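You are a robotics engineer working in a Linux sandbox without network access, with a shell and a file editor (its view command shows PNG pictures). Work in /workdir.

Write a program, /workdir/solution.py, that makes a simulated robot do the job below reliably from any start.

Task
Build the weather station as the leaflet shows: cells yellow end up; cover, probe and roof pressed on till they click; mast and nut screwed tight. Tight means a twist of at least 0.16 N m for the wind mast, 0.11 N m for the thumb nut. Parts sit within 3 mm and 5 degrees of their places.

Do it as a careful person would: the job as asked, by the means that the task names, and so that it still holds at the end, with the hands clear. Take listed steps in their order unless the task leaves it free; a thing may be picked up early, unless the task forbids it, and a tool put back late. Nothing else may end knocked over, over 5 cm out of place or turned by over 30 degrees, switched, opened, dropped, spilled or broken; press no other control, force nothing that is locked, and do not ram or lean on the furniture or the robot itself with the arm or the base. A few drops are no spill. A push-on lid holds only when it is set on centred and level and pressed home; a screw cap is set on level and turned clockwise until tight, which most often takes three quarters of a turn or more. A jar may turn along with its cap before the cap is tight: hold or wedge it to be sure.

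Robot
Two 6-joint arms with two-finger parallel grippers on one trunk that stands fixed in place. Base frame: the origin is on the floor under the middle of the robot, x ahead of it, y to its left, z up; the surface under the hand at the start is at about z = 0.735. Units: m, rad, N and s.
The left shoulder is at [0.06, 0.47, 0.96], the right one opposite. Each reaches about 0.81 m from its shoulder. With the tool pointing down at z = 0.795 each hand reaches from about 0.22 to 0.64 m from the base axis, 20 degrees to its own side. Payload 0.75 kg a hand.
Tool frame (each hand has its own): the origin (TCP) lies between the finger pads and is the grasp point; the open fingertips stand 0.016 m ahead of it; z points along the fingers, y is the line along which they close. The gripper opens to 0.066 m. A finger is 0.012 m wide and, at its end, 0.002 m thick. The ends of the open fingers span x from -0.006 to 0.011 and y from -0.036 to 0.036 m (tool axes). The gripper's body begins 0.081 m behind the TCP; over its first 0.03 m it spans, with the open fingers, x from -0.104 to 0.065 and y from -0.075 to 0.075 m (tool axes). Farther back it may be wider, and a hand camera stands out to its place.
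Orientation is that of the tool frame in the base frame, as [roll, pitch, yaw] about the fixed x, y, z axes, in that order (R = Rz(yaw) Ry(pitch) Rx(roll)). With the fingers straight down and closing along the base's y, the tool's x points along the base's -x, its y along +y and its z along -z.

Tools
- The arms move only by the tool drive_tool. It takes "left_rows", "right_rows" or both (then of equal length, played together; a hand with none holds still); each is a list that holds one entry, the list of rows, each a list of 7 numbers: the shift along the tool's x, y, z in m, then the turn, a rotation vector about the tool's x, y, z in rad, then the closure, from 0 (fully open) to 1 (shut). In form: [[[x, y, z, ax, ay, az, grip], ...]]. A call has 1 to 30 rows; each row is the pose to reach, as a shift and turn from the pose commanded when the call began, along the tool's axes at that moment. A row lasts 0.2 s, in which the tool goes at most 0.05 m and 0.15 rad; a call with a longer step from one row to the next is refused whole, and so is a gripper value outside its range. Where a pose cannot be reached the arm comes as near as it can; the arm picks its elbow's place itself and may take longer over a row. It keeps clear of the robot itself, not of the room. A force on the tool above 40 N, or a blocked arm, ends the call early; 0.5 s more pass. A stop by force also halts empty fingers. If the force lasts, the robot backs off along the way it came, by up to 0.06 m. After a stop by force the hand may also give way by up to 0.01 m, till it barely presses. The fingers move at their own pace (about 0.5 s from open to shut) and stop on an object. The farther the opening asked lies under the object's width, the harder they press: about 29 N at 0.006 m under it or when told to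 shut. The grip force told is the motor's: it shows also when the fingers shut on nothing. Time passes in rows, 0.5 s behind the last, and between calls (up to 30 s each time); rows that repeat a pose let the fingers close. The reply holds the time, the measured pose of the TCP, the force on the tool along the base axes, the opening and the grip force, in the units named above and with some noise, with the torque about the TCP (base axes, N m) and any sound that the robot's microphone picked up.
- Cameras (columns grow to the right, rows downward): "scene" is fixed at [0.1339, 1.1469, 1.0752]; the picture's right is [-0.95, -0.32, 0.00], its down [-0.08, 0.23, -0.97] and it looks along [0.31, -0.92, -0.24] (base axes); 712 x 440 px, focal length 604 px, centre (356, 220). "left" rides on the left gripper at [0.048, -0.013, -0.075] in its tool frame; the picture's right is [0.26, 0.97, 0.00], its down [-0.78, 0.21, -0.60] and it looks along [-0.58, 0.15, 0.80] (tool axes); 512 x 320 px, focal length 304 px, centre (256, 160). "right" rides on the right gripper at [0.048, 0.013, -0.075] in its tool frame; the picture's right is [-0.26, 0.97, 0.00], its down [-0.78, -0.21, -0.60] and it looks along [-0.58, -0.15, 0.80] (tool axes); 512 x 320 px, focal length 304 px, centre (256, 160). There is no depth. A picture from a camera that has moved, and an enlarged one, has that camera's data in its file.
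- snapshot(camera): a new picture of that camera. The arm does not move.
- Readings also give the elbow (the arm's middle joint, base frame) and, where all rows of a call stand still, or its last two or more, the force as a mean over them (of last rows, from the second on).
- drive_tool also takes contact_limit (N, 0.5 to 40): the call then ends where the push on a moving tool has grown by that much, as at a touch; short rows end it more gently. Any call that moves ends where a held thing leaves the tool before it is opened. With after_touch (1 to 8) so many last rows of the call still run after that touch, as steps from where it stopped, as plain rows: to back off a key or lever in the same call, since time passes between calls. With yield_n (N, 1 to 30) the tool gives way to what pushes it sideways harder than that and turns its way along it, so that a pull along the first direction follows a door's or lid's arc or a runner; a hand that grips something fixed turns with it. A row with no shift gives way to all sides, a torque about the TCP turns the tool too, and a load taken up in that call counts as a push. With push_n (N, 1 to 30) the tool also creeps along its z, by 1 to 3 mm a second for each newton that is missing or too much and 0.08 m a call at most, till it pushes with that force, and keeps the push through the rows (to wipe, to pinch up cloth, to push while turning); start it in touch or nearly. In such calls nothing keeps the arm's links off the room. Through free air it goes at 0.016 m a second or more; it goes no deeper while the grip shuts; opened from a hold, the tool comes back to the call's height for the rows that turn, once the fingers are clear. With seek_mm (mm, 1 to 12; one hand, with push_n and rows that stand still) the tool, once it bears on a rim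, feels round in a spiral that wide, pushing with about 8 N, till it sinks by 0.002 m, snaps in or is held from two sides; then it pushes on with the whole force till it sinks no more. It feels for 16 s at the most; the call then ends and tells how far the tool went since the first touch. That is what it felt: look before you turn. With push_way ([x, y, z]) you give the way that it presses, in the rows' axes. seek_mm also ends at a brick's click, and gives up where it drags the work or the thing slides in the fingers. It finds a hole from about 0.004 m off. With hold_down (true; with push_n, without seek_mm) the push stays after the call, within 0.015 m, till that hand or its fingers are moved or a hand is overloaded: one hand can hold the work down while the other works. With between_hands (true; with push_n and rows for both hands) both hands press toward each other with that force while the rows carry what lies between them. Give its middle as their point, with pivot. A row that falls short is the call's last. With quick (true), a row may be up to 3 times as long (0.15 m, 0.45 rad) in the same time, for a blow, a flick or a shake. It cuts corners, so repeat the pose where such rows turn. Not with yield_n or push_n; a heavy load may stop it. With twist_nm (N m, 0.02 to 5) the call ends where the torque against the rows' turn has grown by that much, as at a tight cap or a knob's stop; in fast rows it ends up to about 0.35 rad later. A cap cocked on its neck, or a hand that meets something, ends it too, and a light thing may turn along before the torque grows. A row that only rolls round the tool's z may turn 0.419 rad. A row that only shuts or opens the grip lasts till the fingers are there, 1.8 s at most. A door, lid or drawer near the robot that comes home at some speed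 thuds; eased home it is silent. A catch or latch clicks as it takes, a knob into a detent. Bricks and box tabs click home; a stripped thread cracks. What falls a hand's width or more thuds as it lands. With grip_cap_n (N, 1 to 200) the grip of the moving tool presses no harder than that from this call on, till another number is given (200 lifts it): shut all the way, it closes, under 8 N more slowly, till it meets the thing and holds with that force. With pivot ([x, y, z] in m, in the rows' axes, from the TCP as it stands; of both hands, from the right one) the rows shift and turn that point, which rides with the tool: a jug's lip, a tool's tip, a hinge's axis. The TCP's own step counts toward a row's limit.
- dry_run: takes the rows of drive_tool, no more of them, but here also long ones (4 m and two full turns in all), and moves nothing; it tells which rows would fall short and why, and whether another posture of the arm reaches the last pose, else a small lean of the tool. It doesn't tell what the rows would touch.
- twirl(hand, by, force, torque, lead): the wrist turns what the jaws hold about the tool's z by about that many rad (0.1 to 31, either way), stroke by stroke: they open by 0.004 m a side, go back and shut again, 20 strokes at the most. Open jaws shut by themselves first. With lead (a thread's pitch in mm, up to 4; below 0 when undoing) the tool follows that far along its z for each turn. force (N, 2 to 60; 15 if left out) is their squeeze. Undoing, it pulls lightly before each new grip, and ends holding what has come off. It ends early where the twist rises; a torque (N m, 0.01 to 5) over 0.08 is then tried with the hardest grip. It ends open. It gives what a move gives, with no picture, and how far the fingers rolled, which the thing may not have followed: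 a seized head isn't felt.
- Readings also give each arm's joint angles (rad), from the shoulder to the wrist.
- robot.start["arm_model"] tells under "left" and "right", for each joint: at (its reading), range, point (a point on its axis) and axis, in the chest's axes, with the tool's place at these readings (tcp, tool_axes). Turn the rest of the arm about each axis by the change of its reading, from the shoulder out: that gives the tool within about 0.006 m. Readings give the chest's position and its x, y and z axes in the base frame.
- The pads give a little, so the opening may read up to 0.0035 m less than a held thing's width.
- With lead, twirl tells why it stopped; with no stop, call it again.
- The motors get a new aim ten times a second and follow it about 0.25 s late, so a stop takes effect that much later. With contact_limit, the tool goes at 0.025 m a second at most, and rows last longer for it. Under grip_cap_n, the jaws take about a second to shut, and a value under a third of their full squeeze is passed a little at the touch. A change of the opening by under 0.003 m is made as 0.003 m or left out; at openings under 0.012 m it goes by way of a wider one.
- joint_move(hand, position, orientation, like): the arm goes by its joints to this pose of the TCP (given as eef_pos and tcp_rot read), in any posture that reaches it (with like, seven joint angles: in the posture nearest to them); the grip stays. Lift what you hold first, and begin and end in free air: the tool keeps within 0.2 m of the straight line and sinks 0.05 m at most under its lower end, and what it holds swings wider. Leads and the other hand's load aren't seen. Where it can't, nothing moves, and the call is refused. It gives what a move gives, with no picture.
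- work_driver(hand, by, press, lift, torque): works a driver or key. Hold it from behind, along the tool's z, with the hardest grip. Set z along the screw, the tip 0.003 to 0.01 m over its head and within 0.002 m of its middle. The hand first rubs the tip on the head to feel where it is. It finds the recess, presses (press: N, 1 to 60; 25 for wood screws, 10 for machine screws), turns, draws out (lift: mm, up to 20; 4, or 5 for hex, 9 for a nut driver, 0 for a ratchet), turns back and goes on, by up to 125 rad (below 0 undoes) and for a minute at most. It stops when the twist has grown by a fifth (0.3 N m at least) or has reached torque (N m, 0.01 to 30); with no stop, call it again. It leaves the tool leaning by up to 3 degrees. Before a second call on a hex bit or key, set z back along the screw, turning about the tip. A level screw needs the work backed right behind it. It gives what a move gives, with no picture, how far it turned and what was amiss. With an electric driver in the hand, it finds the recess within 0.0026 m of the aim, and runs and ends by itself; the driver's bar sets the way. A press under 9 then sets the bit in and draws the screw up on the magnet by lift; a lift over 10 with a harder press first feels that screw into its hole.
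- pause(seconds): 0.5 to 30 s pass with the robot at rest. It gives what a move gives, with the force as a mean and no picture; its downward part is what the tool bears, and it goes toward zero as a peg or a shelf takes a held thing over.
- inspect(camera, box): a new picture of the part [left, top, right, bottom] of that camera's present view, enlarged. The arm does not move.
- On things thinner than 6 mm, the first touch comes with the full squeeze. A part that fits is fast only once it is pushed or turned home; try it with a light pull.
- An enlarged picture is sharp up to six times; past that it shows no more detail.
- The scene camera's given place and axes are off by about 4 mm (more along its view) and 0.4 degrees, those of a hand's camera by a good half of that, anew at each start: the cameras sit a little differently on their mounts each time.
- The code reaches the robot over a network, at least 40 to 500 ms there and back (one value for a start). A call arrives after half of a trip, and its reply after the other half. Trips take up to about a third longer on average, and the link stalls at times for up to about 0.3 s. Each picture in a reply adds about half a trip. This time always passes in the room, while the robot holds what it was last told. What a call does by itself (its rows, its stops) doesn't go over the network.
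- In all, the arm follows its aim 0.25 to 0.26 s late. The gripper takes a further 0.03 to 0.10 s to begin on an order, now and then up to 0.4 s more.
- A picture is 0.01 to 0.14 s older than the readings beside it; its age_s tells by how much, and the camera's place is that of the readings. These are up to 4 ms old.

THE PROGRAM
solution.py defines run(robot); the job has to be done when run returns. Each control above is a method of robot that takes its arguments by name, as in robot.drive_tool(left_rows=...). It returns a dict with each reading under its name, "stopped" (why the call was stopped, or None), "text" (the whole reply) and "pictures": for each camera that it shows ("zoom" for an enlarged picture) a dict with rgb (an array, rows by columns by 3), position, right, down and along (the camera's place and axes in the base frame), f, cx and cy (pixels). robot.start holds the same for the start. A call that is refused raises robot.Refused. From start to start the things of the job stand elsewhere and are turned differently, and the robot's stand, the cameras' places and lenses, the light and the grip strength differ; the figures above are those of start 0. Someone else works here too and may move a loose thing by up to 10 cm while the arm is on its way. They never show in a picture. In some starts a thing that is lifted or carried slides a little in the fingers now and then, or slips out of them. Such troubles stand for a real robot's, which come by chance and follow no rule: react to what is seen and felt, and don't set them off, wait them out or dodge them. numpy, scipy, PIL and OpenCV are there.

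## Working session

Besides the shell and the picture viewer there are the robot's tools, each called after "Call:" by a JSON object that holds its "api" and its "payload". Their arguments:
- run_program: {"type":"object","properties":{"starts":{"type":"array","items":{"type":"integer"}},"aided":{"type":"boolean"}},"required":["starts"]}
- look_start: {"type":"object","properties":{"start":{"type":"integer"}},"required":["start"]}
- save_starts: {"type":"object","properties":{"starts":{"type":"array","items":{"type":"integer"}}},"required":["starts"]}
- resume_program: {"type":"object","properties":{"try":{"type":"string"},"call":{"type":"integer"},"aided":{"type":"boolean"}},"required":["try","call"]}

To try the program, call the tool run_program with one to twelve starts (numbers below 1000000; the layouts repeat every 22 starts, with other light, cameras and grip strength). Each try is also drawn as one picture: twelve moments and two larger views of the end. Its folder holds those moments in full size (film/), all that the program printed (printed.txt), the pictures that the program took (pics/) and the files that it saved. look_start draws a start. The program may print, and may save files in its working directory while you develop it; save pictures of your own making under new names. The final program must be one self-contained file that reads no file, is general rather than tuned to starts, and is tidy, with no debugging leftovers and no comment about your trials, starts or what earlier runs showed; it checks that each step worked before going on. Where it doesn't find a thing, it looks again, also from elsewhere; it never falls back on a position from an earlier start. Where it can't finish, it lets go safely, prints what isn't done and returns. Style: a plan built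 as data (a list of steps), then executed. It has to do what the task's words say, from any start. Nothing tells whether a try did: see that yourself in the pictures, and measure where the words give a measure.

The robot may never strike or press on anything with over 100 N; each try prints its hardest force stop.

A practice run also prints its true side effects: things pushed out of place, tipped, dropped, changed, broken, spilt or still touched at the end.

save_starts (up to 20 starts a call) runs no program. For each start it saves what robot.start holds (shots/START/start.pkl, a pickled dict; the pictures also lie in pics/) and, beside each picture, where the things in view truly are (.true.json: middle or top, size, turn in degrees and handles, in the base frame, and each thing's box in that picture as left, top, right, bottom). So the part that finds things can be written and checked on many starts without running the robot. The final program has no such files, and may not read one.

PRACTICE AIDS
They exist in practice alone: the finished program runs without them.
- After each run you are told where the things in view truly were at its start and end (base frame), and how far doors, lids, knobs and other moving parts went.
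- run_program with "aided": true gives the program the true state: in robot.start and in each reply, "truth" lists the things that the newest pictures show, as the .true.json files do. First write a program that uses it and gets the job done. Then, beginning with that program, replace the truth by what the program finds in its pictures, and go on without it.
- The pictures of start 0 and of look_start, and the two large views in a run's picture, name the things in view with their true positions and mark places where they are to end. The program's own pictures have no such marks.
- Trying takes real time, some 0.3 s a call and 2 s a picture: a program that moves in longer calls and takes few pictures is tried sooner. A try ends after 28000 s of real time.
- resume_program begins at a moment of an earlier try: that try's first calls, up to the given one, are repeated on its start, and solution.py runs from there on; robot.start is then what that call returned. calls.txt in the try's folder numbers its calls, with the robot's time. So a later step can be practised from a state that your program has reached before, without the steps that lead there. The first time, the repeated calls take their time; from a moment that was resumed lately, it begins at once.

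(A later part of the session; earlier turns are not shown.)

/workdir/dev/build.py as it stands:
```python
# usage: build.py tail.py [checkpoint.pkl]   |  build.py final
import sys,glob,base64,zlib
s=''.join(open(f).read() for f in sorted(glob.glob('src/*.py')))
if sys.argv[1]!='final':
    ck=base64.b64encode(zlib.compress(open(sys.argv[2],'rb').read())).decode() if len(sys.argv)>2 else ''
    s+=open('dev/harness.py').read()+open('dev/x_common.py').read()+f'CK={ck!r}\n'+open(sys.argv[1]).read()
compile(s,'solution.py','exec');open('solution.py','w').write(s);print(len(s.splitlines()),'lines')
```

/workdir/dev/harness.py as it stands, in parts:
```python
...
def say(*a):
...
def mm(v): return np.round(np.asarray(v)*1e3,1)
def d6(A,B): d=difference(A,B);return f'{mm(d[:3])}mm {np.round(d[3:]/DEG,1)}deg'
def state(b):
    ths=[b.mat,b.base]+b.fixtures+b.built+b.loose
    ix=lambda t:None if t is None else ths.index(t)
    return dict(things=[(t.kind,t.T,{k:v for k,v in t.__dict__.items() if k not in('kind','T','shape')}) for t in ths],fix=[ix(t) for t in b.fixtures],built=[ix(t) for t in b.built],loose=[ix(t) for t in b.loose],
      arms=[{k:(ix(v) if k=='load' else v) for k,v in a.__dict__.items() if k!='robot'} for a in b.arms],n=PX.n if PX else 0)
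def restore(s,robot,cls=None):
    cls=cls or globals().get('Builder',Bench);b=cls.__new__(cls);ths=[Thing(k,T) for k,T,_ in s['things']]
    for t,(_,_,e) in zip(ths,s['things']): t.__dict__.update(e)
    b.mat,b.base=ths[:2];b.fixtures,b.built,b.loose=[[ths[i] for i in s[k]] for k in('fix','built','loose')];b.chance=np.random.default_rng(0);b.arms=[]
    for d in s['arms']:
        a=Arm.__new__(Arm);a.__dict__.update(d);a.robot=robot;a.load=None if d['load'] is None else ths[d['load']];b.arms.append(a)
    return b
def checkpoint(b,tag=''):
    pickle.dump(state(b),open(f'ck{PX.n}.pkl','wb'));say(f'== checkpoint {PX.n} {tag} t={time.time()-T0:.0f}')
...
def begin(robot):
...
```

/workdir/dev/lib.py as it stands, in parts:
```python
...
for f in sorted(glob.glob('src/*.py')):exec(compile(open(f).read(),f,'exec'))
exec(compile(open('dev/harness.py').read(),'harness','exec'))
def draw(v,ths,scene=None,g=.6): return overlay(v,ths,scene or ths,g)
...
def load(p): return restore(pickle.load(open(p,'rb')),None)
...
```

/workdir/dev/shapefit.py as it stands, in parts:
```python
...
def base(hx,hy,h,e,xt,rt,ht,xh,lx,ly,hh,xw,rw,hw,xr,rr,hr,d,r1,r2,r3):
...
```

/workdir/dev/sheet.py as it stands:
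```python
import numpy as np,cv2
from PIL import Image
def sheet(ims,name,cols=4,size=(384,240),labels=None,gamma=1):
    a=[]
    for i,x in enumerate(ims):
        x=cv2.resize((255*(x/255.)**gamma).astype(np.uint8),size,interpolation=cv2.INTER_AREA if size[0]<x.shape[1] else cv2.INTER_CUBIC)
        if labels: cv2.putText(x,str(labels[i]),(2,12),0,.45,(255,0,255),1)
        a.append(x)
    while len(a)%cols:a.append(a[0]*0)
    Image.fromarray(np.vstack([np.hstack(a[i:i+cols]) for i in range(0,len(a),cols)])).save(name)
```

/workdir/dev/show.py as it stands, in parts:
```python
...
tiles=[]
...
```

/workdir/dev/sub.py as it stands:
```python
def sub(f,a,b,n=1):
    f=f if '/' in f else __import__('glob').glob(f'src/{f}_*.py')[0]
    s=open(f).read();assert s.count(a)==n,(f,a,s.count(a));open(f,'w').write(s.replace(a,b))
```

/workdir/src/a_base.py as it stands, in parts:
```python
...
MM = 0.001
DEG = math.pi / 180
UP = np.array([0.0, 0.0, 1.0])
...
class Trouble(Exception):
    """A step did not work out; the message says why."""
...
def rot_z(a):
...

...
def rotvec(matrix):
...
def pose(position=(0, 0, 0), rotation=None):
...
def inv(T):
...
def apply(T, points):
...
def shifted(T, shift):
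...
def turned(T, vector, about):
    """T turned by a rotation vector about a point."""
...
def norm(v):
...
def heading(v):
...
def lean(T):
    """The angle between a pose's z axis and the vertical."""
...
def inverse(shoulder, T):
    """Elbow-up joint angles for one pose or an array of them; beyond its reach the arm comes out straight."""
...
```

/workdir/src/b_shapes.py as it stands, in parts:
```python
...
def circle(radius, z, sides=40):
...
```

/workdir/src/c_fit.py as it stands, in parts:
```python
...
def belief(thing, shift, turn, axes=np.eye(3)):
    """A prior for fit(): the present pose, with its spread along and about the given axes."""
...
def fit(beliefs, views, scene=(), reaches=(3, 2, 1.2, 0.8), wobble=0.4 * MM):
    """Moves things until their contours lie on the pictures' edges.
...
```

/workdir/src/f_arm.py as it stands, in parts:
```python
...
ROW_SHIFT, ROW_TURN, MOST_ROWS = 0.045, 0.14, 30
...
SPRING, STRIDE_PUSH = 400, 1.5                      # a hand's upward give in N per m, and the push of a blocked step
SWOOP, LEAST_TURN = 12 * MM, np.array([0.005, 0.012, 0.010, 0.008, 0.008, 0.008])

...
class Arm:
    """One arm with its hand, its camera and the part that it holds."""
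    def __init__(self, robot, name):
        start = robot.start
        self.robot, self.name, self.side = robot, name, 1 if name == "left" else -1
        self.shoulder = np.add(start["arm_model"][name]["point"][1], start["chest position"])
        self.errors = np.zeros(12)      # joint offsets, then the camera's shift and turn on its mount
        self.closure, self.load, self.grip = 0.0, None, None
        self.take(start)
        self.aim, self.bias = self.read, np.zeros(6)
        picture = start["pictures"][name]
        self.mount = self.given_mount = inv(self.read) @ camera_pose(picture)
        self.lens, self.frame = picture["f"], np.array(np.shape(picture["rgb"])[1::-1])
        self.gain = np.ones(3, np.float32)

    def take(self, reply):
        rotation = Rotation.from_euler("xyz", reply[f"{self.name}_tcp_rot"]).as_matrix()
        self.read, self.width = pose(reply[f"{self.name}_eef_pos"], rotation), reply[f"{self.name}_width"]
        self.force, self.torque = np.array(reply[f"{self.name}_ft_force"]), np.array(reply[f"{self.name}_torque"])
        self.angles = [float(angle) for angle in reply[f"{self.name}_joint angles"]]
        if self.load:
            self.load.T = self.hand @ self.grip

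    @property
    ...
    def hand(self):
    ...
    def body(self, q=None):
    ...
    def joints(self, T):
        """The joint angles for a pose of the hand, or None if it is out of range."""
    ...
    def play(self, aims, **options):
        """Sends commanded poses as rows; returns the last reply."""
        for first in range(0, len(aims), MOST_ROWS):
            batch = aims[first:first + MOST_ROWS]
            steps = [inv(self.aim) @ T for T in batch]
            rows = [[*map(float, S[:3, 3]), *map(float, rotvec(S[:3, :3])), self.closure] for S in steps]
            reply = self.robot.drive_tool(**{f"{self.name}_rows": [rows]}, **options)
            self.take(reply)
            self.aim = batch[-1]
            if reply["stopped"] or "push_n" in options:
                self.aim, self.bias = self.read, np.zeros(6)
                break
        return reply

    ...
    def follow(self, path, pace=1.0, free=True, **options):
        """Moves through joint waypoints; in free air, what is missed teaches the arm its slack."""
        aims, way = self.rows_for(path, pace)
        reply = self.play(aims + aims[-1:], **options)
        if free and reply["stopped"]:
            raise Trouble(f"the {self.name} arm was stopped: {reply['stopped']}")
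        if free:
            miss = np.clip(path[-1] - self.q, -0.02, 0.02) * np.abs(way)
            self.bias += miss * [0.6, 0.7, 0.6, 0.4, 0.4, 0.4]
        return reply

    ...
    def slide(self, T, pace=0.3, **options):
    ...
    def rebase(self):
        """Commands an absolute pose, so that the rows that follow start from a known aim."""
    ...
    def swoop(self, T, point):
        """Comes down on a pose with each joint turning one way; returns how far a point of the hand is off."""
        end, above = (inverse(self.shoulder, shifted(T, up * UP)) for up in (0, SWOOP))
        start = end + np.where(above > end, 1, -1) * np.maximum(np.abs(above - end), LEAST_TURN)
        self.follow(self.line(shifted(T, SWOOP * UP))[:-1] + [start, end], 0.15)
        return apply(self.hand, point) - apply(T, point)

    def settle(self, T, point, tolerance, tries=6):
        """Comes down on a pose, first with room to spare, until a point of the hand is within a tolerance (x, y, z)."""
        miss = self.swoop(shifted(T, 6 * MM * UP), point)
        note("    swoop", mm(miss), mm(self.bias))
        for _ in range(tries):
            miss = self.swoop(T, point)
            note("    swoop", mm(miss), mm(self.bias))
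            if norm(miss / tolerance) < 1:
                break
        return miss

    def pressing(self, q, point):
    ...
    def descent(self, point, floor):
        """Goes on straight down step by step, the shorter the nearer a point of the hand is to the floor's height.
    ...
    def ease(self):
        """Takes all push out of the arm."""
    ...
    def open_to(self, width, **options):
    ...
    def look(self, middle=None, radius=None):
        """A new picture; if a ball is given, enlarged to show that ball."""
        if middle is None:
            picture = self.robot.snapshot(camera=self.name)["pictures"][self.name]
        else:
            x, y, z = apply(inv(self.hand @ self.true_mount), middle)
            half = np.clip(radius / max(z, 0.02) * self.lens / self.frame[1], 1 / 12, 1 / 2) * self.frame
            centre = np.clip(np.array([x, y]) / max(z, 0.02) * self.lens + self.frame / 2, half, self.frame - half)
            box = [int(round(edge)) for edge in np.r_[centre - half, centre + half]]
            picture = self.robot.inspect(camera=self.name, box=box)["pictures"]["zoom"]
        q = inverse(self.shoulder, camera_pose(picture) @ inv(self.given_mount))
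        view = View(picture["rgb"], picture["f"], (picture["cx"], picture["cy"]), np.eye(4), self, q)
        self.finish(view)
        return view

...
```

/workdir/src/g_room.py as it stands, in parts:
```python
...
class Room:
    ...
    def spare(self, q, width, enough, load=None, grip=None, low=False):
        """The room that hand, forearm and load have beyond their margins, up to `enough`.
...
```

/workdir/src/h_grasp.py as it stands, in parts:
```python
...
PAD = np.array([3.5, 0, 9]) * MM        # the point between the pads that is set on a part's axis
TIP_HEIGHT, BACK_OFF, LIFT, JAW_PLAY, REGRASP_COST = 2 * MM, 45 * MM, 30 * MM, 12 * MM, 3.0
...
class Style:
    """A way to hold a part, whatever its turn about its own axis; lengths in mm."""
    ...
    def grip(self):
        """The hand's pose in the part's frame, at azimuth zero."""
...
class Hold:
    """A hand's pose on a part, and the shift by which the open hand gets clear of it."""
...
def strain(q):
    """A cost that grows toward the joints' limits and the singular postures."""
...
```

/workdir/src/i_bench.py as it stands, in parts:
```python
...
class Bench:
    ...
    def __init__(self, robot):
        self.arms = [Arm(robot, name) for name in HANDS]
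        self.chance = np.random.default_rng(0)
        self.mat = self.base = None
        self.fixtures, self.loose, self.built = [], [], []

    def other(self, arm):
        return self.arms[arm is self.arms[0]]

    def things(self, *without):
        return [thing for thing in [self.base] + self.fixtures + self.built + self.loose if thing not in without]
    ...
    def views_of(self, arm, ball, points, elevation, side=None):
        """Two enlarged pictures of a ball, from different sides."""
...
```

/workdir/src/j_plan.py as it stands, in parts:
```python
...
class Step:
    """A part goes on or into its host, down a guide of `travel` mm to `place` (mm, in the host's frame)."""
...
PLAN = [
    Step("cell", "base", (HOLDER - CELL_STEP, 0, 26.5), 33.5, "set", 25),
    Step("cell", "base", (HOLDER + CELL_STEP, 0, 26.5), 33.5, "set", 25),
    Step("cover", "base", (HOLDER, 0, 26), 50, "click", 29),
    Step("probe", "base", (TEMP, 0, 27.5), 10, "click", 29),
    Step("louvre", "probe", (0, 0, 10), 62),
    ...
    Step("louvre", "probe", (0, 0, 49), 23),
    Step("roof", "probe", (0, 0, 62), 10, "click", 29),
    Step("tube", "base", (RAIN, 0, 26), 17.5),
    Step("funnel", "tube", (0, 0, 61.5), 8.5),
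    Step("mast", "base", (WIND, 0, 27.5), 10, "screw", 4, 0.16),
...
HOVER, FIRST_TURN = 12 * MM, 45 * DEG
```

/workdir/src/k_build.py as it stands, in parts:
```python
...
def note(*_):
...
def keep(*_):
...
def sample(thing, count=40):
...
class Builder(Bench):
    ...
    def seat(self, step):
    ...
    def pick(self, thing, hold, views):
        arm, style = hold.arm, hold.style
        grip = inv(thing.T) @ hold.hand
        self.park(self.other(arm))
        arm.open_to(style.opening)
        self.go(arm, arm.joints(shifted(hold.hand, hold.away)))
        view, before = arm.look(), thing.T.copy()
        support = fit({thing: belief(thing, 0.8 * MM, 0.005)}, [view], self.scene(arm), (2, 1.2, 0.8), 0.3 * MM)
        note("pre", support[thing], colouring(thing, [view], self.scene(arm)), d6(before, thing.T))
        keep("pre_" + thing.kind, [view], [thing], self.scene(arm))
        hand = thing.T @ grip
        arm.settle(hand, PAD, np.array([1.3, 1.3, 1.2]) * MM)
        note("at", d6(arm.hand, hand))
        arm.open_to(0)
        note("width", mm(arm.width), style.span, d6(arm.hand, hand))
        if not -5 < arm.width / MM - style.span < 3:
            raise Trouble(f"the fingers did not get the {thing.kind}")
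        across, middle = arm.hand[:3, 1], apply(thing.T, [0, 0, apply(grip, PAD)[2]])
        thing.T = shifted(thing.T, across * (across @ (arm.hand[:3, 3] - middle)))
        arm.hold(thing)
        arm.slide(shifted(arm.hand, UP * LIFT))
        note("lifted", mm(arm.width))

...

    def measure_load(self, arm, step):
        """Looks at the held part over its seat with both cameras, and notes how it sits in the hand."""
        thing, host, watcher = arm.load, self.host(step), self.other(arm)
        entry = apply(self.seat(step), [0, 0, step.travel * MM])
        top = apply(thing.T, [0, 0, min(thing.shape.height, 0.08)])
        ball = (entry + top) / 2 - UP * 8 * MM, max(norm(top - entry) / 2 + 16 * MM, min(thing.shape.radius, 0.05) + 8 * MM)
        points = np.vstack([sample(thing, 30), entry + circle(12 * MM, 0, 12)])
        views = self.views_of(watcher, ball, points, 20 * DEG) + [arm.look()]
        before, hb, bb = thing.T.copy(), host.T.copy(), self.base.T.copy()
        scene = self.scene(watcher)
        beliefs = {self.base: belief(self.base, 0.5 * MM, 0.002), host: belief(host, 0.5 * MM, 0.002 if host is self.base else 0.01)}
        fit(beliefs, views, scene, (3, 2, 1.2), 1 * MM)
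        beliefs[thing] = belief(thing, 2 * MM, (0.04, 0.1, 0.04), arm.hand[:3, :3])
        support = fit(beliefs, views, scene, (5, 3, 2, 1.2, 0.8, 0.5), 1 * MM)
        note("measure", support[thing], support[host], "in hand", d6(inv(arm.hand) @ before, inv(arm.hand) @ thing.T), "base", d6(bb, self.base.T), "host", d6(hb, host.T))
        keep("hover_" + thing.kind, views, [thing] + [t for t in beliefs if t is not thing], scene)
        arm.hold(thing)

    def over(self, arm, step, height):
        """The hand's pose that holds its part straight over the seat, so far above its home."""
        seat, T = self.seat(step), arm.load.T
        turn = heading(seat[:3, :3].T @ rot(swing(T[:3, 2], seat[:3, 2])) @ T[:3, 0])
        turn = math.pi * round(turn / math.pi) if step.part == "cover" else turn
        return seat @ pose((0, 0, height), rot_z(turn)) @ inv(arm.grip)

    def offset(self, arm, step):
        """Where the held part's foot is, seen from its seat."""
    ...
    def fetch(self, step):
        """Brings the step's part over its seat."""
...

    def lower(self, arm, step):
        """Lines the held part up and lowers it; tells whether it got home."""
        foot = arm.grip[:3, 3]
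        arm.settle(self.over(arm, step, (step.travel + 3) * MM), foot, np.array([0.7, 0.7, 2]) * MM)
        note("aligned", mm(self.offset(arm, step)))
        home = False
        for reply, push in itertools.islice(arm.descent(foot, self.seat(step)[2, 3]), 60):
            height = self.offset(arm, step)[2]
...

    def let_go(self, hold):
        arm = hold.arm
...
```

```bash
cd /workdir; tail -n +9 runs/026_start3/log.txt | cut -c1-230; python3 dev/show.py 026 hover down 0800
```

```text
at [0.5 0.5 0.3]mm [ 0.2 -0.2  0.1]deg
width 16.60 18 [ 0.3 -0.5  0.1]mm [-0.2 -0.2  0. ]deg
lifted 16.60
measure (0.9, 108) (0.7794117647058824, 106) in hand [1.8 0.7 0.9]mm [0.1 0.2 0. ]deg base [-0.1 -0.4  0.4]mm [ 0.  0. -0.]deg host [-0.1 -0.4  0.4]mm [ 0.  0. -0.]deg
offset [ 0.6 -0.7 24.5]
== checkpoint 676 measured t=65
    swoop [-1.1  0.6  0.6] [ 0.2 -1.4  3.5  5.4 -5.4 -3.3]
    swoop [-0.6 -0.5 -0.3] [ 0.6 -1.1  2.7  4.5 -6.2 -3. ]
    swoop [-0.3 -0.5 -1.4] [-0.1  0.  -1.6  6.1 -3.7 -4.2]
    swoop [0.8 1.  0.5] [-0.5 -1.6  1.5  6.4 -3.6 -4.2]
    swoop [0.5 1.3 1.3] [-0.1 -6.1 11.2  5.3 -7.7 -4.2]
    swoop [-0.6 -0.4 -0. ] [-0.3 -0.3  0.9  4.3 -3.2 -2.2]
    swoop [ 1.6 -0.6  0.2] [ 0.9 -2.3  4.5  5.  -4.  -3.2]
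aligned [ 0.6  1.6 13.2]
    low [-1.  -0.2] 1.10 f 0.00 F [ 3.64 -0.37  3.7 ]
    low [-2.7  0.5] -3.40 f 0.00 F [-5.05  0.27  0.8 ]
    low [-2.3  0.8] -3.50 f 0.00 F [-10.4   -0.27   5.8 ]
    low [-2.2  1. ] -3.60 f 1.20 F [-16.97  -0.68   6.8 ]
    low [-2.1  0.9] -3.60 f 2.70 F [-19.98  -0.19   7.7 ]
down [-0.2 -0.5  5.4]
== checkpoint 688 down t=119
see (0.9534883720930233, 41) [33.8  0.1 33.5] base [-0.3 -1.5 -0. ]mm [ 0.  -0.  -0.4]deg
sweep 18.00 -60.00
  stroke -19.60 pad [-0.6 -0.1  0.2] M [-0.14  0.32  0.01] F [25.67 -0.45 -2.8 ] w 16.60 dq [ -0.6  -1.3   1.3   5.8   1.9 -10.9]
  stroke -39.70 pad [-0.8  0.2  0.2] M [0.32 0.01 0.12] F [-20.07  -1.17   3.4 ] w 16.60 dq [ 0.  -0.8 -0.2  5.7  2.1 -8.5]
  stroke -59.40 pad [-0.8  0.6  0.2] M [ 0.27 -0.19  0.18] F [-21.37  -1.02   3.2 ] w 16.60 dq [ -1.7  -3.5   3.7  12.2  -2.9 -14.3]
see (0.9111111111111111, 41) [33.   0.1 34.1] base [-0.6 -1.7 -0. ]mm [ 0.   0.  -0.4]deg
  free   -40.70 pad [-1.   0.2 -0. ] M [-0.35  0.12 -0.11] F [29.31  0.39 -4.  ] w 29.60 dq [ 0.8  0.  -1.6  3.5  5.   3.4]
  free   -21.20 pad [-1.5  0.5  0.5] M [-0.18  0.24 -0.01] F [27.02  1.03 -3.4 ] w 29.60 dq [ 1.3 -4.5  7.1  3.7 -3.4  4.9]
  free   -1.60 pad [-0.3 -0.2 -0.5] M [ 0.11 -0.33 -0.1 ] F [-22.36   0.6    0.4 ] w 29.60 dq [  0.6  -6.1  15.2   1.8 -14.1  -2.7]
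  free   17.60 pad [ 0.4 -0.1 -0.8] M [ 0.06 -0.31 -0.15] F [-25.84   0.46   0.5 ] w 29.60 dq [  1.  -13.1  29.7  -0.  -23.4  -4.2]
  free   -1.30 pad [-1.2  1.1  0.3] M [-0.11  0.29  0.07] F [30.59 -0.78 -3.6 ] w 29.60 dq [ 0.7 -2.9  6.7  9.8 -5.8 -7.7]
  free   -20.60 pad [-2.1  1.2  0.1] M [-0.16  0.22 -0.01] F [26.65 -1.15 -3.6 ] w 29.60 dq [  1.1  -1.7   1.9  11.5   2.  -10.9]
  free   -40.40 pad [-1.5  1.3 -0.8] M [ 0.31 -0.11  0.11] F [-22.01  -0.38   0.6 ] w 29.60 dq [ 2.4  2.2 -2.6  3.8  2.5 -0.9]
  free   -59.80 pad [-1.5  1.8 -1.7] M [-0.16  0.25 -0.12] F [-2.8  -0.14  3.3 ] w 29.60 dq [  2.   -2.8  11.    2.7 -11.1   4.5]
  free   18.10 pad [-0.8  0.7 -0.5] M [ 0.23 -0.2  -0.15] F [-26.52   0.26  -0.6 ] w 29.60 dq [  1.8  -8.4  19.3   2.8 -13.6  -7.4]
  stroke -59.80 pad [ 0.2  0.9 -0.5] M [ 0.34 -0.15  0.22] F [-24.01  -1.03   0.8 ] w 16.60 dq [-1.1  5.1 -9.7  7.3  1.9 -6.3]
see (0.9111111111111111, 41) [32.2  0.3 34.3] base [-0.6 -1.7 -0. ]mm [ 0.   0.  -0.4]deg
  free   18.00 pad [ 0.2 -0.1 -1.5] M [ 0.05 -0.26 -0.14] F [-18.67   0.65   0.2 ] w 29.60 dq [-0.4  1.   3.2  1.5 -4.  -2.7]
  stroke -59.20 pad [-0.5  0.8 -1.1] M [ 0.17 -0.07  0.14] F [-25.08  -1.62   0.9 ] w 16.60 dq [ -1.8 -12.3  27.9   6.5 -24.2  -6.9]
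see (0.8888888888888888, 40) [32.1  0.3 34. ] base [-0.7 -1.9 -0. ]mm [ 0.  -0.  -0.4]deg
  free   17.90 pad [-0.4  0.5 -1.1] M [ 0.11 -0.32 -0.14] F [-26.58   0.18   1.4 ] w 29.60 dq [  1.9  -6.4  16.6  -0.4 -13.2  -3.2]
  stroke -59.60 pad [ 0.4  0.9 -0.9] M [ 0.34 -0.16  0.19] F [-24.33  -1.95  -0.9 ] w 16.60 dq [-2.4  2.2 -2.8 10.3 -4.7 -9.5]
see (0.9090909090909091, 40) [32.7  0.2 33.5] base [-0.7 -1.9 -0. ]mm [ 0.   0.  -0.4]deg
  free   18.10 pad [-0.1  1.4 -2.9] M [ 0.09 -0.23 -0.12] F [-17.89   1.36   1.3 ] w 29.60 dq [ 1.9  9.  -8.  -0.3 -2.5 -1.2]
  stroke -59.40 pad [-0.5  0.6 -3. ] M [ 0.22 -0.17  0.12] F [-23.44  -1.6   -1.5 ] w 16.60 dq [ -1.2  -8.4  26.4   3.5 -23.6  -2.4]
see (0.9090909090909091, 40) [32.1  0.4 33.6] base [-1.  -1.9 -0. ]mm [ 0.  -0.  -0.4]deg
  free   17.70 pad [-0.2  0.2 -0.4] M [ 0.07 -0.26 -0.15] F [-27.5    0.15   0.  ] w 29.60 dq [  2.2 -17.4  36.9  -0.4 -27.3  -5.8]
  stroke -58.90 pad [-0.1  0.6 -0.3] M [ 0.14 -0.09  0.19] F [-23.57  -0.95   1.4 ] w 16.60 dq [ -1.5 -12.6  26.9   2.7 -23.3 -12.6]
see (0.8666666666666667, 39) [32.   0.4 33.5] base [-1. -2. -0.]mm [ 0.   0.  -0.4]deg
  free   17.80 pad [-0.1 -0.3  0.2] M [ 0.08 -0.32 -0.14] F [-26.47   0.92   0.9 ] w 29.60 dq [ -0.2 -11.9  24.3   3.8 -15.7  -5.2]
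  stroke -59.20 pad [-0.6  0.4 -0.3] M [0.22 0.01 0.17] F [-26.25  -1.9    1.  ] w 16.60 dq [ -1.6 -13.7  28.    5.4 -21.4  -6.8]
see (0.8863636363636364, 39) [32.5  0.3 32.8] base [-0.9 -2.  -0. ]mm [ 0.   0.  -0.4]deg
  free   17.60 pad [-0.4  0.1 -0.6] M [ 0.07 -0.31 -0.14] F [-26.18   0.4    0.3 ] w 29.60 dq [  2.9 -13.9  29.1  -4.7 -20.6  -0. ]
  stroke -59.20 pad [-0.3  0.3 -0.7] M [ 0.09 -0.07  0.11] F [-14.8   -2.63   0.3 ] w 16.60 dq [ -1.5 -15.4  33.9   1.5 -26.8  -3.1]
see (0.8666666666666667, 39) [32.7  0.2 32.4] base [-1.  -1.9 -0.1]mm [ 0.  -0.  -0.4]deg
  free   18.10 pad [-0.6  0.  -1. ] M [ 0.22 -0.22 -0.12] F [-25.85  -0.05  -0.5 ] w 29.60 dq [  0.8 -11.7  27.5   4.1 -17.9 -11.7]
  stroke -59.50 pad [-0.2  0.5 -1. ] M [ 0.19 -0.01  0.2 ] F [-24.87  -1.08   1.  ] w 16.60 dq [ -1.6 -10.   23.4   4.  -20.4  -2.5]
see (0.9090909090909091, 40) [32.   0.4 32.7] base [-1.1 -2.  -0. ]mm [ 0.   0.  -0.4]deg
  free   17.60 pad [-1.  -0.3 -0.7] M [ 0.05 -0.28 -0.16] F [-26.57   0.7    0.6 ] w 29.60 dq [  2.6 -23.1  48.4  -0.4 -30.7  -6.2]
  stroke -59.40 pad [-0.8  0.5 -0.9] M [0.12 0.01 0.13] F [-16.03  -0.53   0.9 ] w 16.60 dq [ -0.6 -12.4  27.8   2.6 -21.   -1.7]
see (0.8888888888888888, 40) [31.8  0.5 32.6] base [-1.1 -2.  -0. ]mm [ 0.   0.  -0.4]deg
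  free   18.10 pad [ 0.   0.3 -1.3] M [ 0.12  0.02 -0.03] F [-7.87  0.33  1.6 ] w 29.60 dq [-0.  -1.   7.2  3.4 -7.5 -6.5]
  stroke -59.10 pad [-0.4  0.6 -1.7] M [ 0.21 -0.07  0.16] F [-25.75  -1.87   0.8 ] w 16.60 dq [ -0.9  -8.3  22.3   2.8 -19.7  -9.1]
see (0.8409090909090909, 37) [32.2  0.3 32. ] base [-1.1 -2.  -0. ]mm [ 0.   0.  -0.4]deg
  free   17.80 pad [-0.6  0.8 -1.9] M [ 0.1  -0.3  -0.14] F [-26.21   0.03   0.5 ] w 29.60 dq [ 2.6 -0.7  7.1 -2.6 -7.9  3.9]
  stroke -59.50 pad [ 0.2  0.2 -1.8] M [ 0.13 -0.05  0.16] F [-21.28  -1.47   0.  ] w 16.60 dq [ -2.2  -8.2  22.4   3.4 -20.6  -2.3]
see (0.8478260869565217, 39) [32.3  0.3 31.7] base [-1.3 -2.1 -0. ]mm [ 0.   0.  -0.4]deg
  free   18.10 pad [-0.1  0.3 -1.3] M [ 0.11 -0.06 -0.03] F [-11.86   0.28   0.7 ] w 29.60 dq [  0.2  -5.1  15.9   4.7 -12.9 -10.3]
  stroke -59.70 pad [-0.2  0.7 -1.6] M [-0.26  0.31 -0.16] F [22.24  0.5   5.9 ] w 16.60 dq [  0.8  -5.8  18.3  -3.8 -16.7   4.4]
see (0.8888888888888888, 40) [31.6  0.5 31.9] base [-1.2 -2.2 -0. ]mm [ 0.   0.  -0.4]deg
  free   17.70 pad [ 0.   0.4 -0.9] M [ 0.1  -0.3  -0.15] F [-26.26   0.43   0.8 ] w 29.60 dq [ 1.7 -3.1  8.9 -2.8 -9.2  3.5]
  stroke -59.90 pad [-0.   0.6 -1. ] M [ 0.35 -0.05  0.19] F [-25.93  -0.99   1.1 ] w 16.60 dq [-0.6  0.4  1.9  3.1 -4.8 -0.2]
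see (0.8888888888888888, 40) [31.5  0.5 31.7] base [-1.3 -2.2 -0. ]mm [ 0.   0.  -0.4]deg
  free   17.90 pad [-0.4 -0.2 -1.3] M [ 0.09 -0.31 -0.17] F [-26.02   0.21   0.9 ] w 29.60 dq [  0.6 -17.8  41.4   5.6 -28.5 -13.9]
  stroke -59.30 pad [-0.7  0.2 -1.5] M [ 0.06 -0.04  0.16] F [-12.85  -0.71  -0.6 ] w 16.50 dq [  0.2 -10.9  27.3  -2.3 -19.8  -3.2]
see (0.8888888888888888, 40) [31.8  0.4 31.3] base [-1.3 -2.3 -0.1]mm [ 0.  -0.  -0.5]deg
== checkpoint 800 end t=1006
5 tiles
```

View /workdir/pics/a.png

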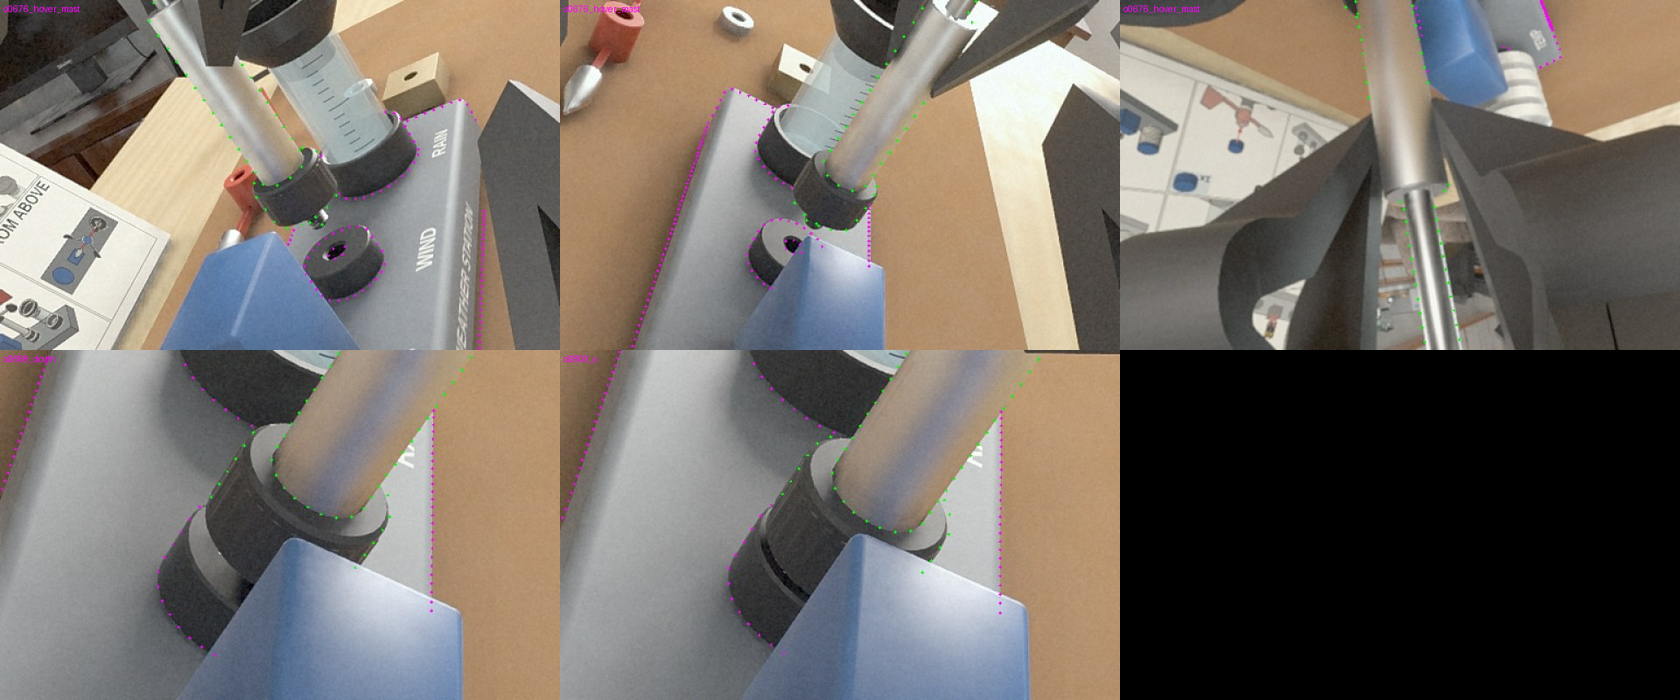

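```bash
cd /workdir; sed -n '652,715p' runs/026_start3/calls.txt | awk '{printf "%s:%.1f%s ", $1, $2-p, substr($4,1,1); p=$2}'; echo; sed -n '786,800p' runs/026_start3/calls.txt | awk '{printf "%s:%.1f%s ", $1, $2-p, substr($4,1,1); p=$2}'
```

```text
652:1592.2j 653:1.0j 654:7.4d 655:1.3d 656:7.4d 657:2.1d 658:0.4i 659:7.3d 660:1.9d 661:0.4i 662:2.1d 663:7.2d 664:1.0d 665:0.4s 666:3.2d 667:3.3d 668:3.8d 669:1.5d 670:2.1d 671:5.6d 672:5.6d 673:0.4i 674:4.0d 675:0.3i 676:0.5s 677:4.5d 678:3.9d 679:4.4d 680:4.1d 681:3.9d 682:3.9d 683:4.0d 684:1.7d 685:1.6d 686:1.7d 687:1.7d 688:1.7d 689:0.4i 690:3.4d 691:3.0d 692:2.9d 693:2.3d 694:0.4i 695:3.3d 696:2.6d 697:2.9d 698:2.9d 699:2.9d 700:3.1d 701:2.9d 702:2.7d 703:6.9d 704:1.1d 705:1.5d 706:9.7d 707:1.1d 708:2.1d 709:0.4i 710:7.1d 711:1.1d 712:1.5d 713:9.3d 714:1.0d 715:2.4d 
786:2012.9i 787:7.1d 788:1.1d 789:1.5d 790:10.1d 791:1.0d 792:2.5d 793:0.4i 794:7.1d 795:1.1d 796:1.5d 797:9.0d 798:1.1d 799:2.4d 800:0.4i 
```

```bash
cd /workdir; export OMP_NUM_THREADS=1 OPENBLAS_NUM_THREADS=1; cp -r src /tmp/src_026
python3 - <<'E'
exec(open('dev/sub.py').read())
sub('f','''        miss = self.swoop(shifted(T, 6 * MM * UP), point)
        note("    swoop", mm(miss), mm(self.bias))
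        for _ in range(tries):
            miss = self.swoop(T, point)
            note("    swoop", mm(miss), mm(self.bias))
            if norm(miss / tolerance) < 1:
                break
        return miss
''','''        self.swoop(shifted(T, 6 * MM * UP), point)
        for leniency in np.linspace(1, 2, tries):
            miss = self.swoop(T, point)
            if miss[2] > 5 * MM:
                break
            if norm(miss / tolerance) < leniency:
                return True
        return False
''')
sub('f','def settle(self, T, point, tolerance, tries=6):\n        """Comes down on a pose, first with room to spare, until a point of the hand is within a tolerance (x, y, z)."""',
 'def settle(self, T, point, tolerance, tries=7):\n        """Comes down on a pose until a point of the hand is within a tolerance (x, y, z); tells whether it got there."""')
sub('f','''        return apply(self.hand, point) - apply(T, point)
''','''        note("    swoop", mm(apply(self.hand, point) - apply(T, point)), mm(self.bias))
        return apply(self.hand, point) - apply(T, point)

    def orbit(self, T, centre, angle, pace=1.0, **options):
        """Takes the hand round a vertical axis, to the pose T turned by this angle."""
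        now = rotvec(self.hand[:3, :3] @ T[:3, :3].T)[2]
        angles = np.linspace(now, angle, 1 + math.ceil(abs(angle - now) / (0.85 * pace * ROW_TURN)))[1:]
        return self.follow([inverse(self.shoulder, turned(T, a * UP, centre)) for a in angles], pace, False, **options)
''')
sub('f','''            miss = np.clip(path[-1] - self.q, -0.02, 0.02) * np.abs(way)
            self.bias += miss * [0.6, 0.7, 0.6, 0.4, 0.4, 0.4]
''','''            miss = np.clip(path[-1] - self.q, -0.02, 0.02) * np.abs(way)
            self.bias = np.clip(self.bias + miss * [0.6, 0.6, 0.5, 0.4, 0.4, 0.4], -0.025, 0.025)
''')
sub('f','''            picture = self.robot.snapshot(camera=self.name)["pictures"][self.name]
''','''            reply = self.robot.snapshot(camera=self.name)
''')
sub('f','''            picture = self.robot.inspect(camera=self.name, box=box)["pictures"]["zoom"]
''','''            reply = self.robot.inspect(camera=self.name, box=box)
        self.take(reply)
        picture = reply["pictures"][self.name if middle is None else "zoom"]
''')
sub('f','''        if self.load:
            self.load.T = self.hand @ self.grip
''','''        self.clicked |= any(word in line for line in reply["text"].splitlines() if "heard" in line for word in CLICKS)
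        if self.load:
            self.load.T = self.hand @ self.grip
''')
sub('f','self.closure, self.load, self.grip = 0.0, None, None','self.closure, self.load, self.grip, self.clicked = 0.0, None, None, False')
sub('f','SWOOP, LEAST_TURN','CLICKS = ("snap", "click")\nSWOOP, LEAST_TURN')
sub('dev/harness.py',"a=Arm.__new__(Arm);a.__dict__.update(d)","a=Arm.__new__(Arm);a.clicked=False;a.__dict__.update(d)")
sub('j','''    Step("roof", "probe", (0, 0, 62), 10, "click", 29),''','''    Step("roof", "probe", (0, 0, 63.5), 8.5, "click", 29),''')
sub('j','(0, 0, 61.5), 8.5)','(0, 0, 60.5), 9.5)')

s=open('src/k_build.py').read()
i=s.index("    def measure_load");j=s.index("    def over(")
s=s[:i]+'''    def track(self, views, scene, host):
        """Follows the base, which may slide, and the host, which may lean."""
        before = self.base.T
        fit({self.base: belief(self.base, (1.5 * MM, 1.5 * MM, 0.5 * MM), (0.002, 0.002, 0.006))}, views, scene, (5, 3, 2, 1.2), MM)
        for thing in self.built:
            thing.T = self.base.T @ inv(before) @ thing.T
        if host is not self.base:
            fit({host: belief(host, (1.5 * MM, 1.5 * MM, 0.5 * MM), 0.008)}, views, scene, (4, 2.5, 1.5), MM)

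    def measure_load(self, arm, step):
        """Looks at the held part over its seat with both cameras, and notes how it sits in the hand."""
        thing, host, watcher = arm.load, self.host(step), self.other(arm)
        entry = apply(self.seat(step), [0, 0, step.travel * MM])
        top = apply(thing.T, [0, 0, min(thing.shape.height, 0.08)])
        ball = (entry + top) / 2 - UP * 8 * MM, max(norm(top - entry) / 2 + 16 * MM, min(thing.shape.radius, 0.05) + 8 * MM)
        points = np.vstack([sample(thing, 30), entry + circle(12 * MM, 0, 12)])
        views = self.views_of(watcher, ball, points, 20 * DEG) + [arm.look()]
        before, hb, bb = thing.T.copy(), host.T.copy(), self.base.T.copy()
        scene, trials = self.scene(watcher), []
        self.track(views, scene, host)
        for slip in np.array([0, -7, 7]) * MM:
            thing.T = shifted(before, slip * UP)
            trials.append((fit({thing: belief(thing, 3 * MM, (0.05, 0.15, 0.05), arm.hand[:3, :3])},
                               views, scene, (7, 5, 3, 2, 1.2), MM)[thing][1] * (0.93 if slip else 1), slip, thing.T))
        thing.T = max(trials)[2]
        support = fit({host: belief(host, 0.5 * MM, 0.002), thing: belief(thing, MM, 0.02)}, views, scene, (2, 1.2, 0.8, 0.5), MM)
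        note("measure", support[thing], support[host], [t[0] for t in trials], "in hand", d6(inv(arm.hand) @ before, inv(arm.hand) @ thing.T), "base", d6(bb, self.base.T), "host", d6(hb, host.T))
        keep("hover_" + thing.kind, views, [thing, host], scene)
        arm.hold(thing)

'''+s[j:]
i=s.index("    def lower(");j=s.index("    def let_go(")
s=s[:i]+'''    def lower(self, arm, step, patience):
        """Lowers the held part toward its seat; tells whether it got into its guide.

        Until it is inside, it is pushed with no more than `patience`.
        """
        arm.clicked, inside = False, False
        for reply, push in itertools.islice(arm.descent(arm.grip[:3, 3], self.seat(step)[2, 3]), 50):
            height = self.offset(arm, step)[2]
            inside = height < (step.travel - 2.5) * MM or arm.clicked
            home = {"click": arm.clicked, "set": push and height < 1.8 * MM, "screw": inside and push > 2}[step.finish]
            if home or reply["stopped"] or push > (step.force if inside else patience) or height < -5 * MM:
                break
        note("lowered", inside, arm.clicked, mm(self.offset(arm, step)))
        arm.ease()
        return inside

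    def insert(self, arm, step):
        """Lines the held part up over its seat and lowers it, and tries anew if it meets a rim."""
        for patience in step.force * np.array([0.35, 0.35, 0.55, 0.75]):
            self.measure_load(arm, step)
            if arm.settle(self.over(arm, step, (step.travel + 3) * MM), arm.grip[:3, 3], np.array([0.7, 0.7, 2]) * MM):
                note("aligned", mm(self.offset(arm, step)))
                if self.lower(arm, step, patience):
                    return
            arm.slide(shifted(arm.hand, HOVER * UP))
        raise Trouble(f"the {step.part} does not go in")

    def sweep(self, hold, T, centre):
        """How far the open hand can go round a vertical axis from this pose: anticlockwise, and clockwise."""
        arm, room = hold.arm, self.room(hold.arm)

        def free(angle):
            q = arm.joints(turned(T, angle * UP, centre))
            return q is not None and strain(q) < 2.2 and room.spare(q, hold.style.opening, 2 * MM) >= 2 * MM

        return [way * max(itertools.takewhile(lambda a: free(way * a), np.arange(3, 76, 3) * DEG), default=0.0)
                for way in (1, -1)]

'''+s[j:]
open('src/k_build.py','w').write(s)
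sub('k',"        arm.settle(hand, PAD, np.array([1.3, 1.3, 1.2]) * MM)\n","""        if not arm.settle(hand, PAD, np.array([1.3, 1.3, 1.2]) * MM):
            raise Trouble(f"the fingers cannot get round the {thing.kind}")
""")
E
cat > dev/x_common.py <<'E'
def tilt_of(T): return np.round(T[:2,2]/DEG,1)
def finish(b,hold,step,th):
    arm=hold.arm;b.let_go(hold);b.loose.remove(th);b.built.append(th)
    w=b.other(arm);ball=(th.middle,min(th.shape.radius,.07)+.015);v=[w.look(*ball),arm.look()];S=b.things()+arm.body()+w.body()
    b.track(v,S,b.host(step));th.T=b.seat(step)@pose(rotation=rot_z(heading(b.seat(step)[:3,:3].T@th.T[:3,0])))
    say('after',fit({th:belief(th,(MM,MM,3*MM),(.02,.02,.3))},v,S,(5,3,2,1),.5*MM)[th],mm(apply(inv(b.seat(step)),th.T[:3,3])),tilt_of(th.T));keep('done_'+th.kind,v,[th,b.host(step)],S)
    R=b.seat(step)[:3,:3];th.T=b.seat(step)@pose((0,0,0),rot_z(heading(R.T@th.T[:3,0])))
    checkpoint(b,'done')
E
cat > dev/t_exp.py <<'E'
def rep(tag,arm,H0,c):
    say('  '+tag,round(rotvec(arm.hand[:3,:3]@H0[:3,:3].T)[2]/DEG,1),'pad',mm(apply(arm.hand@inv(H0),c)-c),'M',arm.torque,'F',arm.force@rot_z(arm.q[0]),'w',mm(arm.width))
def screw(b,hold,step,twist,most):
    arm=hold.arm;th=arm.load;w=b.other(arm);H1=arm.hand;H0=shifted(H1,-UP*b.offset(arm,step)[2]*.7)
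    c=np.r_[b.seat(step)[:2,3],apply(H0,PAD)[2]];hi,lo=b.sweep(hold,H0,c);say('sweep',hi/DEG,lo/DEG)
    arm.orbit(shifted(H1,-UP*2*MM),c,lo);rep('first',arm,H0,c);arm.hold(None);ball=(b.seat(step)[:3,3]+UP*.012,.03)
    for k in range(most):
        arm.open_to(hold.style.opening)
        if k%4==0:keep('s',[w.look(*ball)],[th,b.base],b.things())
        arm.orbit(H0,c,hi);arm.open_to(0);rep('shut',arm,H0,c)
        r=arm.orbit(H0,c,lo,twist_nm=twist);rep('stroke',arm,H0,c)
        if r['stopped']:break
    keep('tight',[w.look(*ball)],[th,b.base],b.things())
    arm.open_to(hold.style.opening);arm.rebase();arm.orbit(H0,c,hi);arm.open_to(0);rep('shut',arm,H0,c)
    for a in np.arange(hi-2*DEG,hi-26*DEG,-2*DEG):
        arm.orbit(H0,c,a);rep('more',arm,H0,c)
    keep('over',[w.look(*ball)],[th,b.base],b.things());arm.ease()
    hold.away=-BACK_OFF*arm.hand[:3,2]
def run(robot):
    b=begin(robot)
    for step in PLAN[11:]:
        hold=b.fetch(step);arm=hold.arm;th=arm.load
        b.insert(arm,step)
        if step.finish=='screw':screw(b,hold,step,.2 if step.part=='mast' else .14,30)
        finish(b,hold,step,th)
E
python3 dev/build.py dev/t_exp.py runs/021_start3/ck651.pkl; cat > /tmp/e.py <<'E'
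exec(open('dev/lib.py').read())
b=load('runs/026_start3/ck688.pkl');a=b.arms[1];step=PLAN[11];H0=a.hand;c=np.r_[b.seat(step)[:2,3],apply(H0,PAD)[2]]
t=time.time();hi,lo=b.sweep(Hold(0,a,Style(0,0,18,0,0)),H0,c);print(hi/DEG,lo/DEG,time.time()-t)
a.play=lambda aims,**o:print(len(aims)) or {'stopped':None}
a.orbit(H0,c,lo)
E
python3 /tmp/e.py
```

```text
2010 lines
18.0 -59.99999999999999 0.3267805576324463
12
```

Call:
{"api": "resume_program", "payload": {"try": "021_start3", "call": 651}}

```text
start 3: the program crashed; ended at 1612 s after 7 calls; force stops 0; side effects: none; picture: runs/027_start3/film.png
truly, at the start (base frame, m): penlight cell middle [0.518, 0.328, 0.769], turned -157.0 degrees; penlight cell middle [0.474, 0.366, 0.769], turned -62.0 degrees; shield louvre middle [0.447, 0.087, 0.75], turned -163.0 degrees; shield louvre middle [0.418, 0.461, 0.75], turned 91.0 degrees; shield louvre middle [0.601, 0.455, 0.75], turned 52.0 degrees; shield louvre middle [0.446, 0.201, 0.75], turned 16.0 degrees; rain tube middle [0.479, -0.199, 0.779], turned 137.0 degrees; rain funnel middle [0.494, -0.323, 0.76], turned -20.0 degrees; cup rotor middle [0.691, -0.322, 0.759], turned 17.0 degrees; spacer ring middle [0.588, -0.214, 0.748], turned 78.0 degrees; wind vane middle [0.645, -0.126, 0.764], turned -90.0 degrees; cell cover middle [0.692, 0.418, 0.758], turned -114.0 degrees; temperature probe middle [0.63, 0.265, 0.786], turned -90.0 degrees; shield roof middle [0.492, 0.474, 0.753], turned -70.0 degrees; wind mast middle [0.54, -0.175, 0.834], turned -90.0 degrees; thumb nut middle [0.509, -0.417, 0.743], turned -78.0 degrees
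truly, at the end (base frame, m): shield louvre middle [0.543, 0.159, 0.801], turned -158.0 degrees; shield louvre middle [0.544, 0.159, 0.827], turned -85.0 degrees; shield louvre middle [0.544, 0.159, 0.814], turned 98.0 degrees; shield louvre middle [0.543, 0.159, 0.788], turned -123.0 degrees; rain tube middle [0.541, -0.06, 0.805], turned -139.0 degrees; rain funnel middle [0.541, -0.06, 0.845], turned 111.0 degrees; cup rotor middle [0.692, -0.323, 0.759], turned 17.0 degrees; spacer ring middle [0.589, -0.214, 0.748], turned 77.0 degrees; wind vane middle [0.646, -0.126, 0.764], turned -90.0 degrees; cell cover middle [0.541, 0.084, 0.799], turned 90.0 degrees; shield roof middle [0.544, 0.159, 0.845], turned 135.0 degrees; wind mast middle [0.541, -0.175, 0.834], turned -90.0 degrees; thumb nut middle [0.509, -0.417, 0.743], turned -78.0 degrees; weather station base middle [0.542, 0.049, 0.774], turned -90.0 degrees; cork work board middle [0.541, 0.05, 0.747], turned -90.0 degrees
Traceback (most recent call last):
  File "solution.py", line 2007, in run
    hold=b.fetch(step);arm=hold.arm;th=arm.load
  File "solution.py", line 1840, in fetch
    views = self.examine(thing)
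  File "solution.py", line 1750, in examine
    views = self.views_of(arm, (thing.middle, thing.shape.radius + 12 * MM), sample(thing), 38 * DEG, side)
  File "solution.py", line 1652, in views_of
    views.append(arm.look(*ball))
                 ~~~~~~~~^^^^^^^
  File "solution.py", line 1204, in look
    self.take(reply)
    ~~~~~~~~~^^^^^^^
  File "solution.py", line 1021, in take
    rotation = Rotation.from_euler("xyz", reply[f"{self.name}_tcp_rot"]).as_matrix()
                                          ~~~~~^^^^^^^^^^^^^^^^^^^^^^^^
KeyError: 'right_tcp_rot'
```

```bash
cd /workdir; tail -n +9 runs/027_start3/log.txt | cut -c1-200 | grep -v "swoop\|  shut" | sed 's/ (the readings are from.*//' | head -230
```

```text
(no output)
```

```bash
cd /workdir; export OMP_NUM_THREADS=1 OPENBLAS_NUM_THREADS=1; python3 - <<'E'
exec(open('dev/sub.py').read())
sub('f','''        self.take(reply)
        picture = reply''','''        picture = reply''')
sub('f','''            reply = self.robot.drive_tool(**{f"{self.name}_rows": [rows]}, **options)
            self.take(reply)
''','''            reply = self.robot.drive_tool(**{f"{self.name}_rows": [rows]}, **options)
            self.take(reply)
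            self.other.take(reply)
''')
sub('f','self.closure, self.load, self.grip, self.clicked = 0.0, None, None, False','self.closure, self.load, self.grip, self.clicked, self.other = 0.0, None, None, False, None')
sub('i','''        self.chance =''','''        self.arms[0].other, self.arms[1].other = self.arms[::-1]
        self.chance =''')
sub('i','''    def other(self, arm):
        return self.arms[arm is self.arms[0]]

''','')
import re,glob
for f in glob.glob('src/*.py')+['dev/t_exp.py','dev/x_common.py']:
    s=open(f).read();t=re.sub(r'(self|b)\.other\((\w+)\)',r'\2.other',s)
    if t!=s:open(f,'w').write(t)
sub('dev/harness.py',"if k!='robot'}","if k not in('robot','other')}")
sub('dev/harness.py',"b.arms.append(a)\n    return b","b.arms.append(a)\n    b.arms[0].other,b.arms[1].other=b.arms[::-1]\n    return b")
E
grep -n "other(" src/*.py dev/t_exp.py dev/x_common.py; python3 dev/build.py dev/t_exp.py runs/021_start3/ck651.pkl
```

```text
2009 lines
```

Call:
{"api": "resume_program", "payload": {"try": "021_start3", "call": 651}}

```text
start 3: the program crashed; ended at 2751 s after 432 calls; force stops 0; side effects: station nut is still touched; picture: runs/028_start3/film.png
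truly, at the start (base frame, m): penlight cell middle [0.518, 0.328, 0.769], turned -157.0 degrees; penlight cell middle [0.474, 0.366, 0.769], turned -62.0 degrees; shield louvre middle [0.447, 0.087, 0.75], turned -163.0 degrees; shield louvre middle [0.418, 0.461, 0.75], turned 91.0 degrees; shield louvre middle [0.601, 0.455, 0.75], turned 52.0 degrees; shield louvre middle [0.446, 0.201, 0.75], turned 16.0 degrees; rain tube middle [0.479, -0.199, 0.779], turned 137.0 degrees; rain funnel middle [0.494, -0.323, 0.76], turned -20.0 degrees; cup rotor middle [0.691, -0.322, 0.759], turned 17.0 degrees; spacer ring middle [0.588, -0.214, 0.748], turned 78.0 degrees; wind vane middle [0.645, -0.126, 0.764], turned -90.0 degrees; cell cover middle [0.692, 0.418, 0.758], turned -114.0 degrees; temperature probe middle [0.63, 0.265, 0.786], turned -90.0 degrees; shield roof middle [0.492, 0.474, 0.753], turned -70.0 degrees; wind mast middle [0.54, -0.175, 0.834], turned -90.0 degrees; thumb nut middle [0.509, -0.417, 0.743], turned -78.0 degrees
truly, at the end (base frame, m): shield louvre middle [0.542, 0.158, 0.801], turned -159.0 degrees; shield louvre middle [0.543, 0.158, 0.827], turned -86.0 degrees; shield louvre middle [0.542, 0.158, 0.814], turned 97.0 degrees; shield louvre middle [0.542, 0.158, 0.788], turned -125.0 degrees; rain tube middle [0.535, -0.061, 0.805], turned -142.0 degrees; rain funnel middle [0.534, -0.061, 0.845], turned 109.0 degrees; cup rotor middle [0.551, 0.014, 0.885], turned 3.0 degrees; spacer ring middle [0.537, 0.013, 0.904], turned 55.0 degrees; wind vane middle [0.536, 0.008, 0.928], turned -105.0 degrees; cell cover middle [0.539, 0.083, 0.799], turned 88.0 degrees; shield roof middle [0.542, 0.158, 0.845], turned 133.0 degrees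; wind mast middle [0.537, 0.013, 0.856], turned -12.0 degrees; thumb nut middle [0.543, 0.016, 0.961], turned -106.0 degrees; weather station base middle [0.538, 0.048, 0.774], turned -92.0 degrees; cork work board middle [0.541, 0.05, 0.747], turned -90.0 degrees; weather station leaflet middle [0.816, 0.079, 0.868], turned -88.0 degrees
Traceback (most recent call last):
  File "solution.py", line 2007, in run
    b.insert(arm,step)
    ~~~~~~~~^^^^^^^^^^
  File "solution.py", line 1890, in insert
    raise Trouble(f"the {step.part} does not go in")
<run_path>.Trouble: the nut does not go in
```

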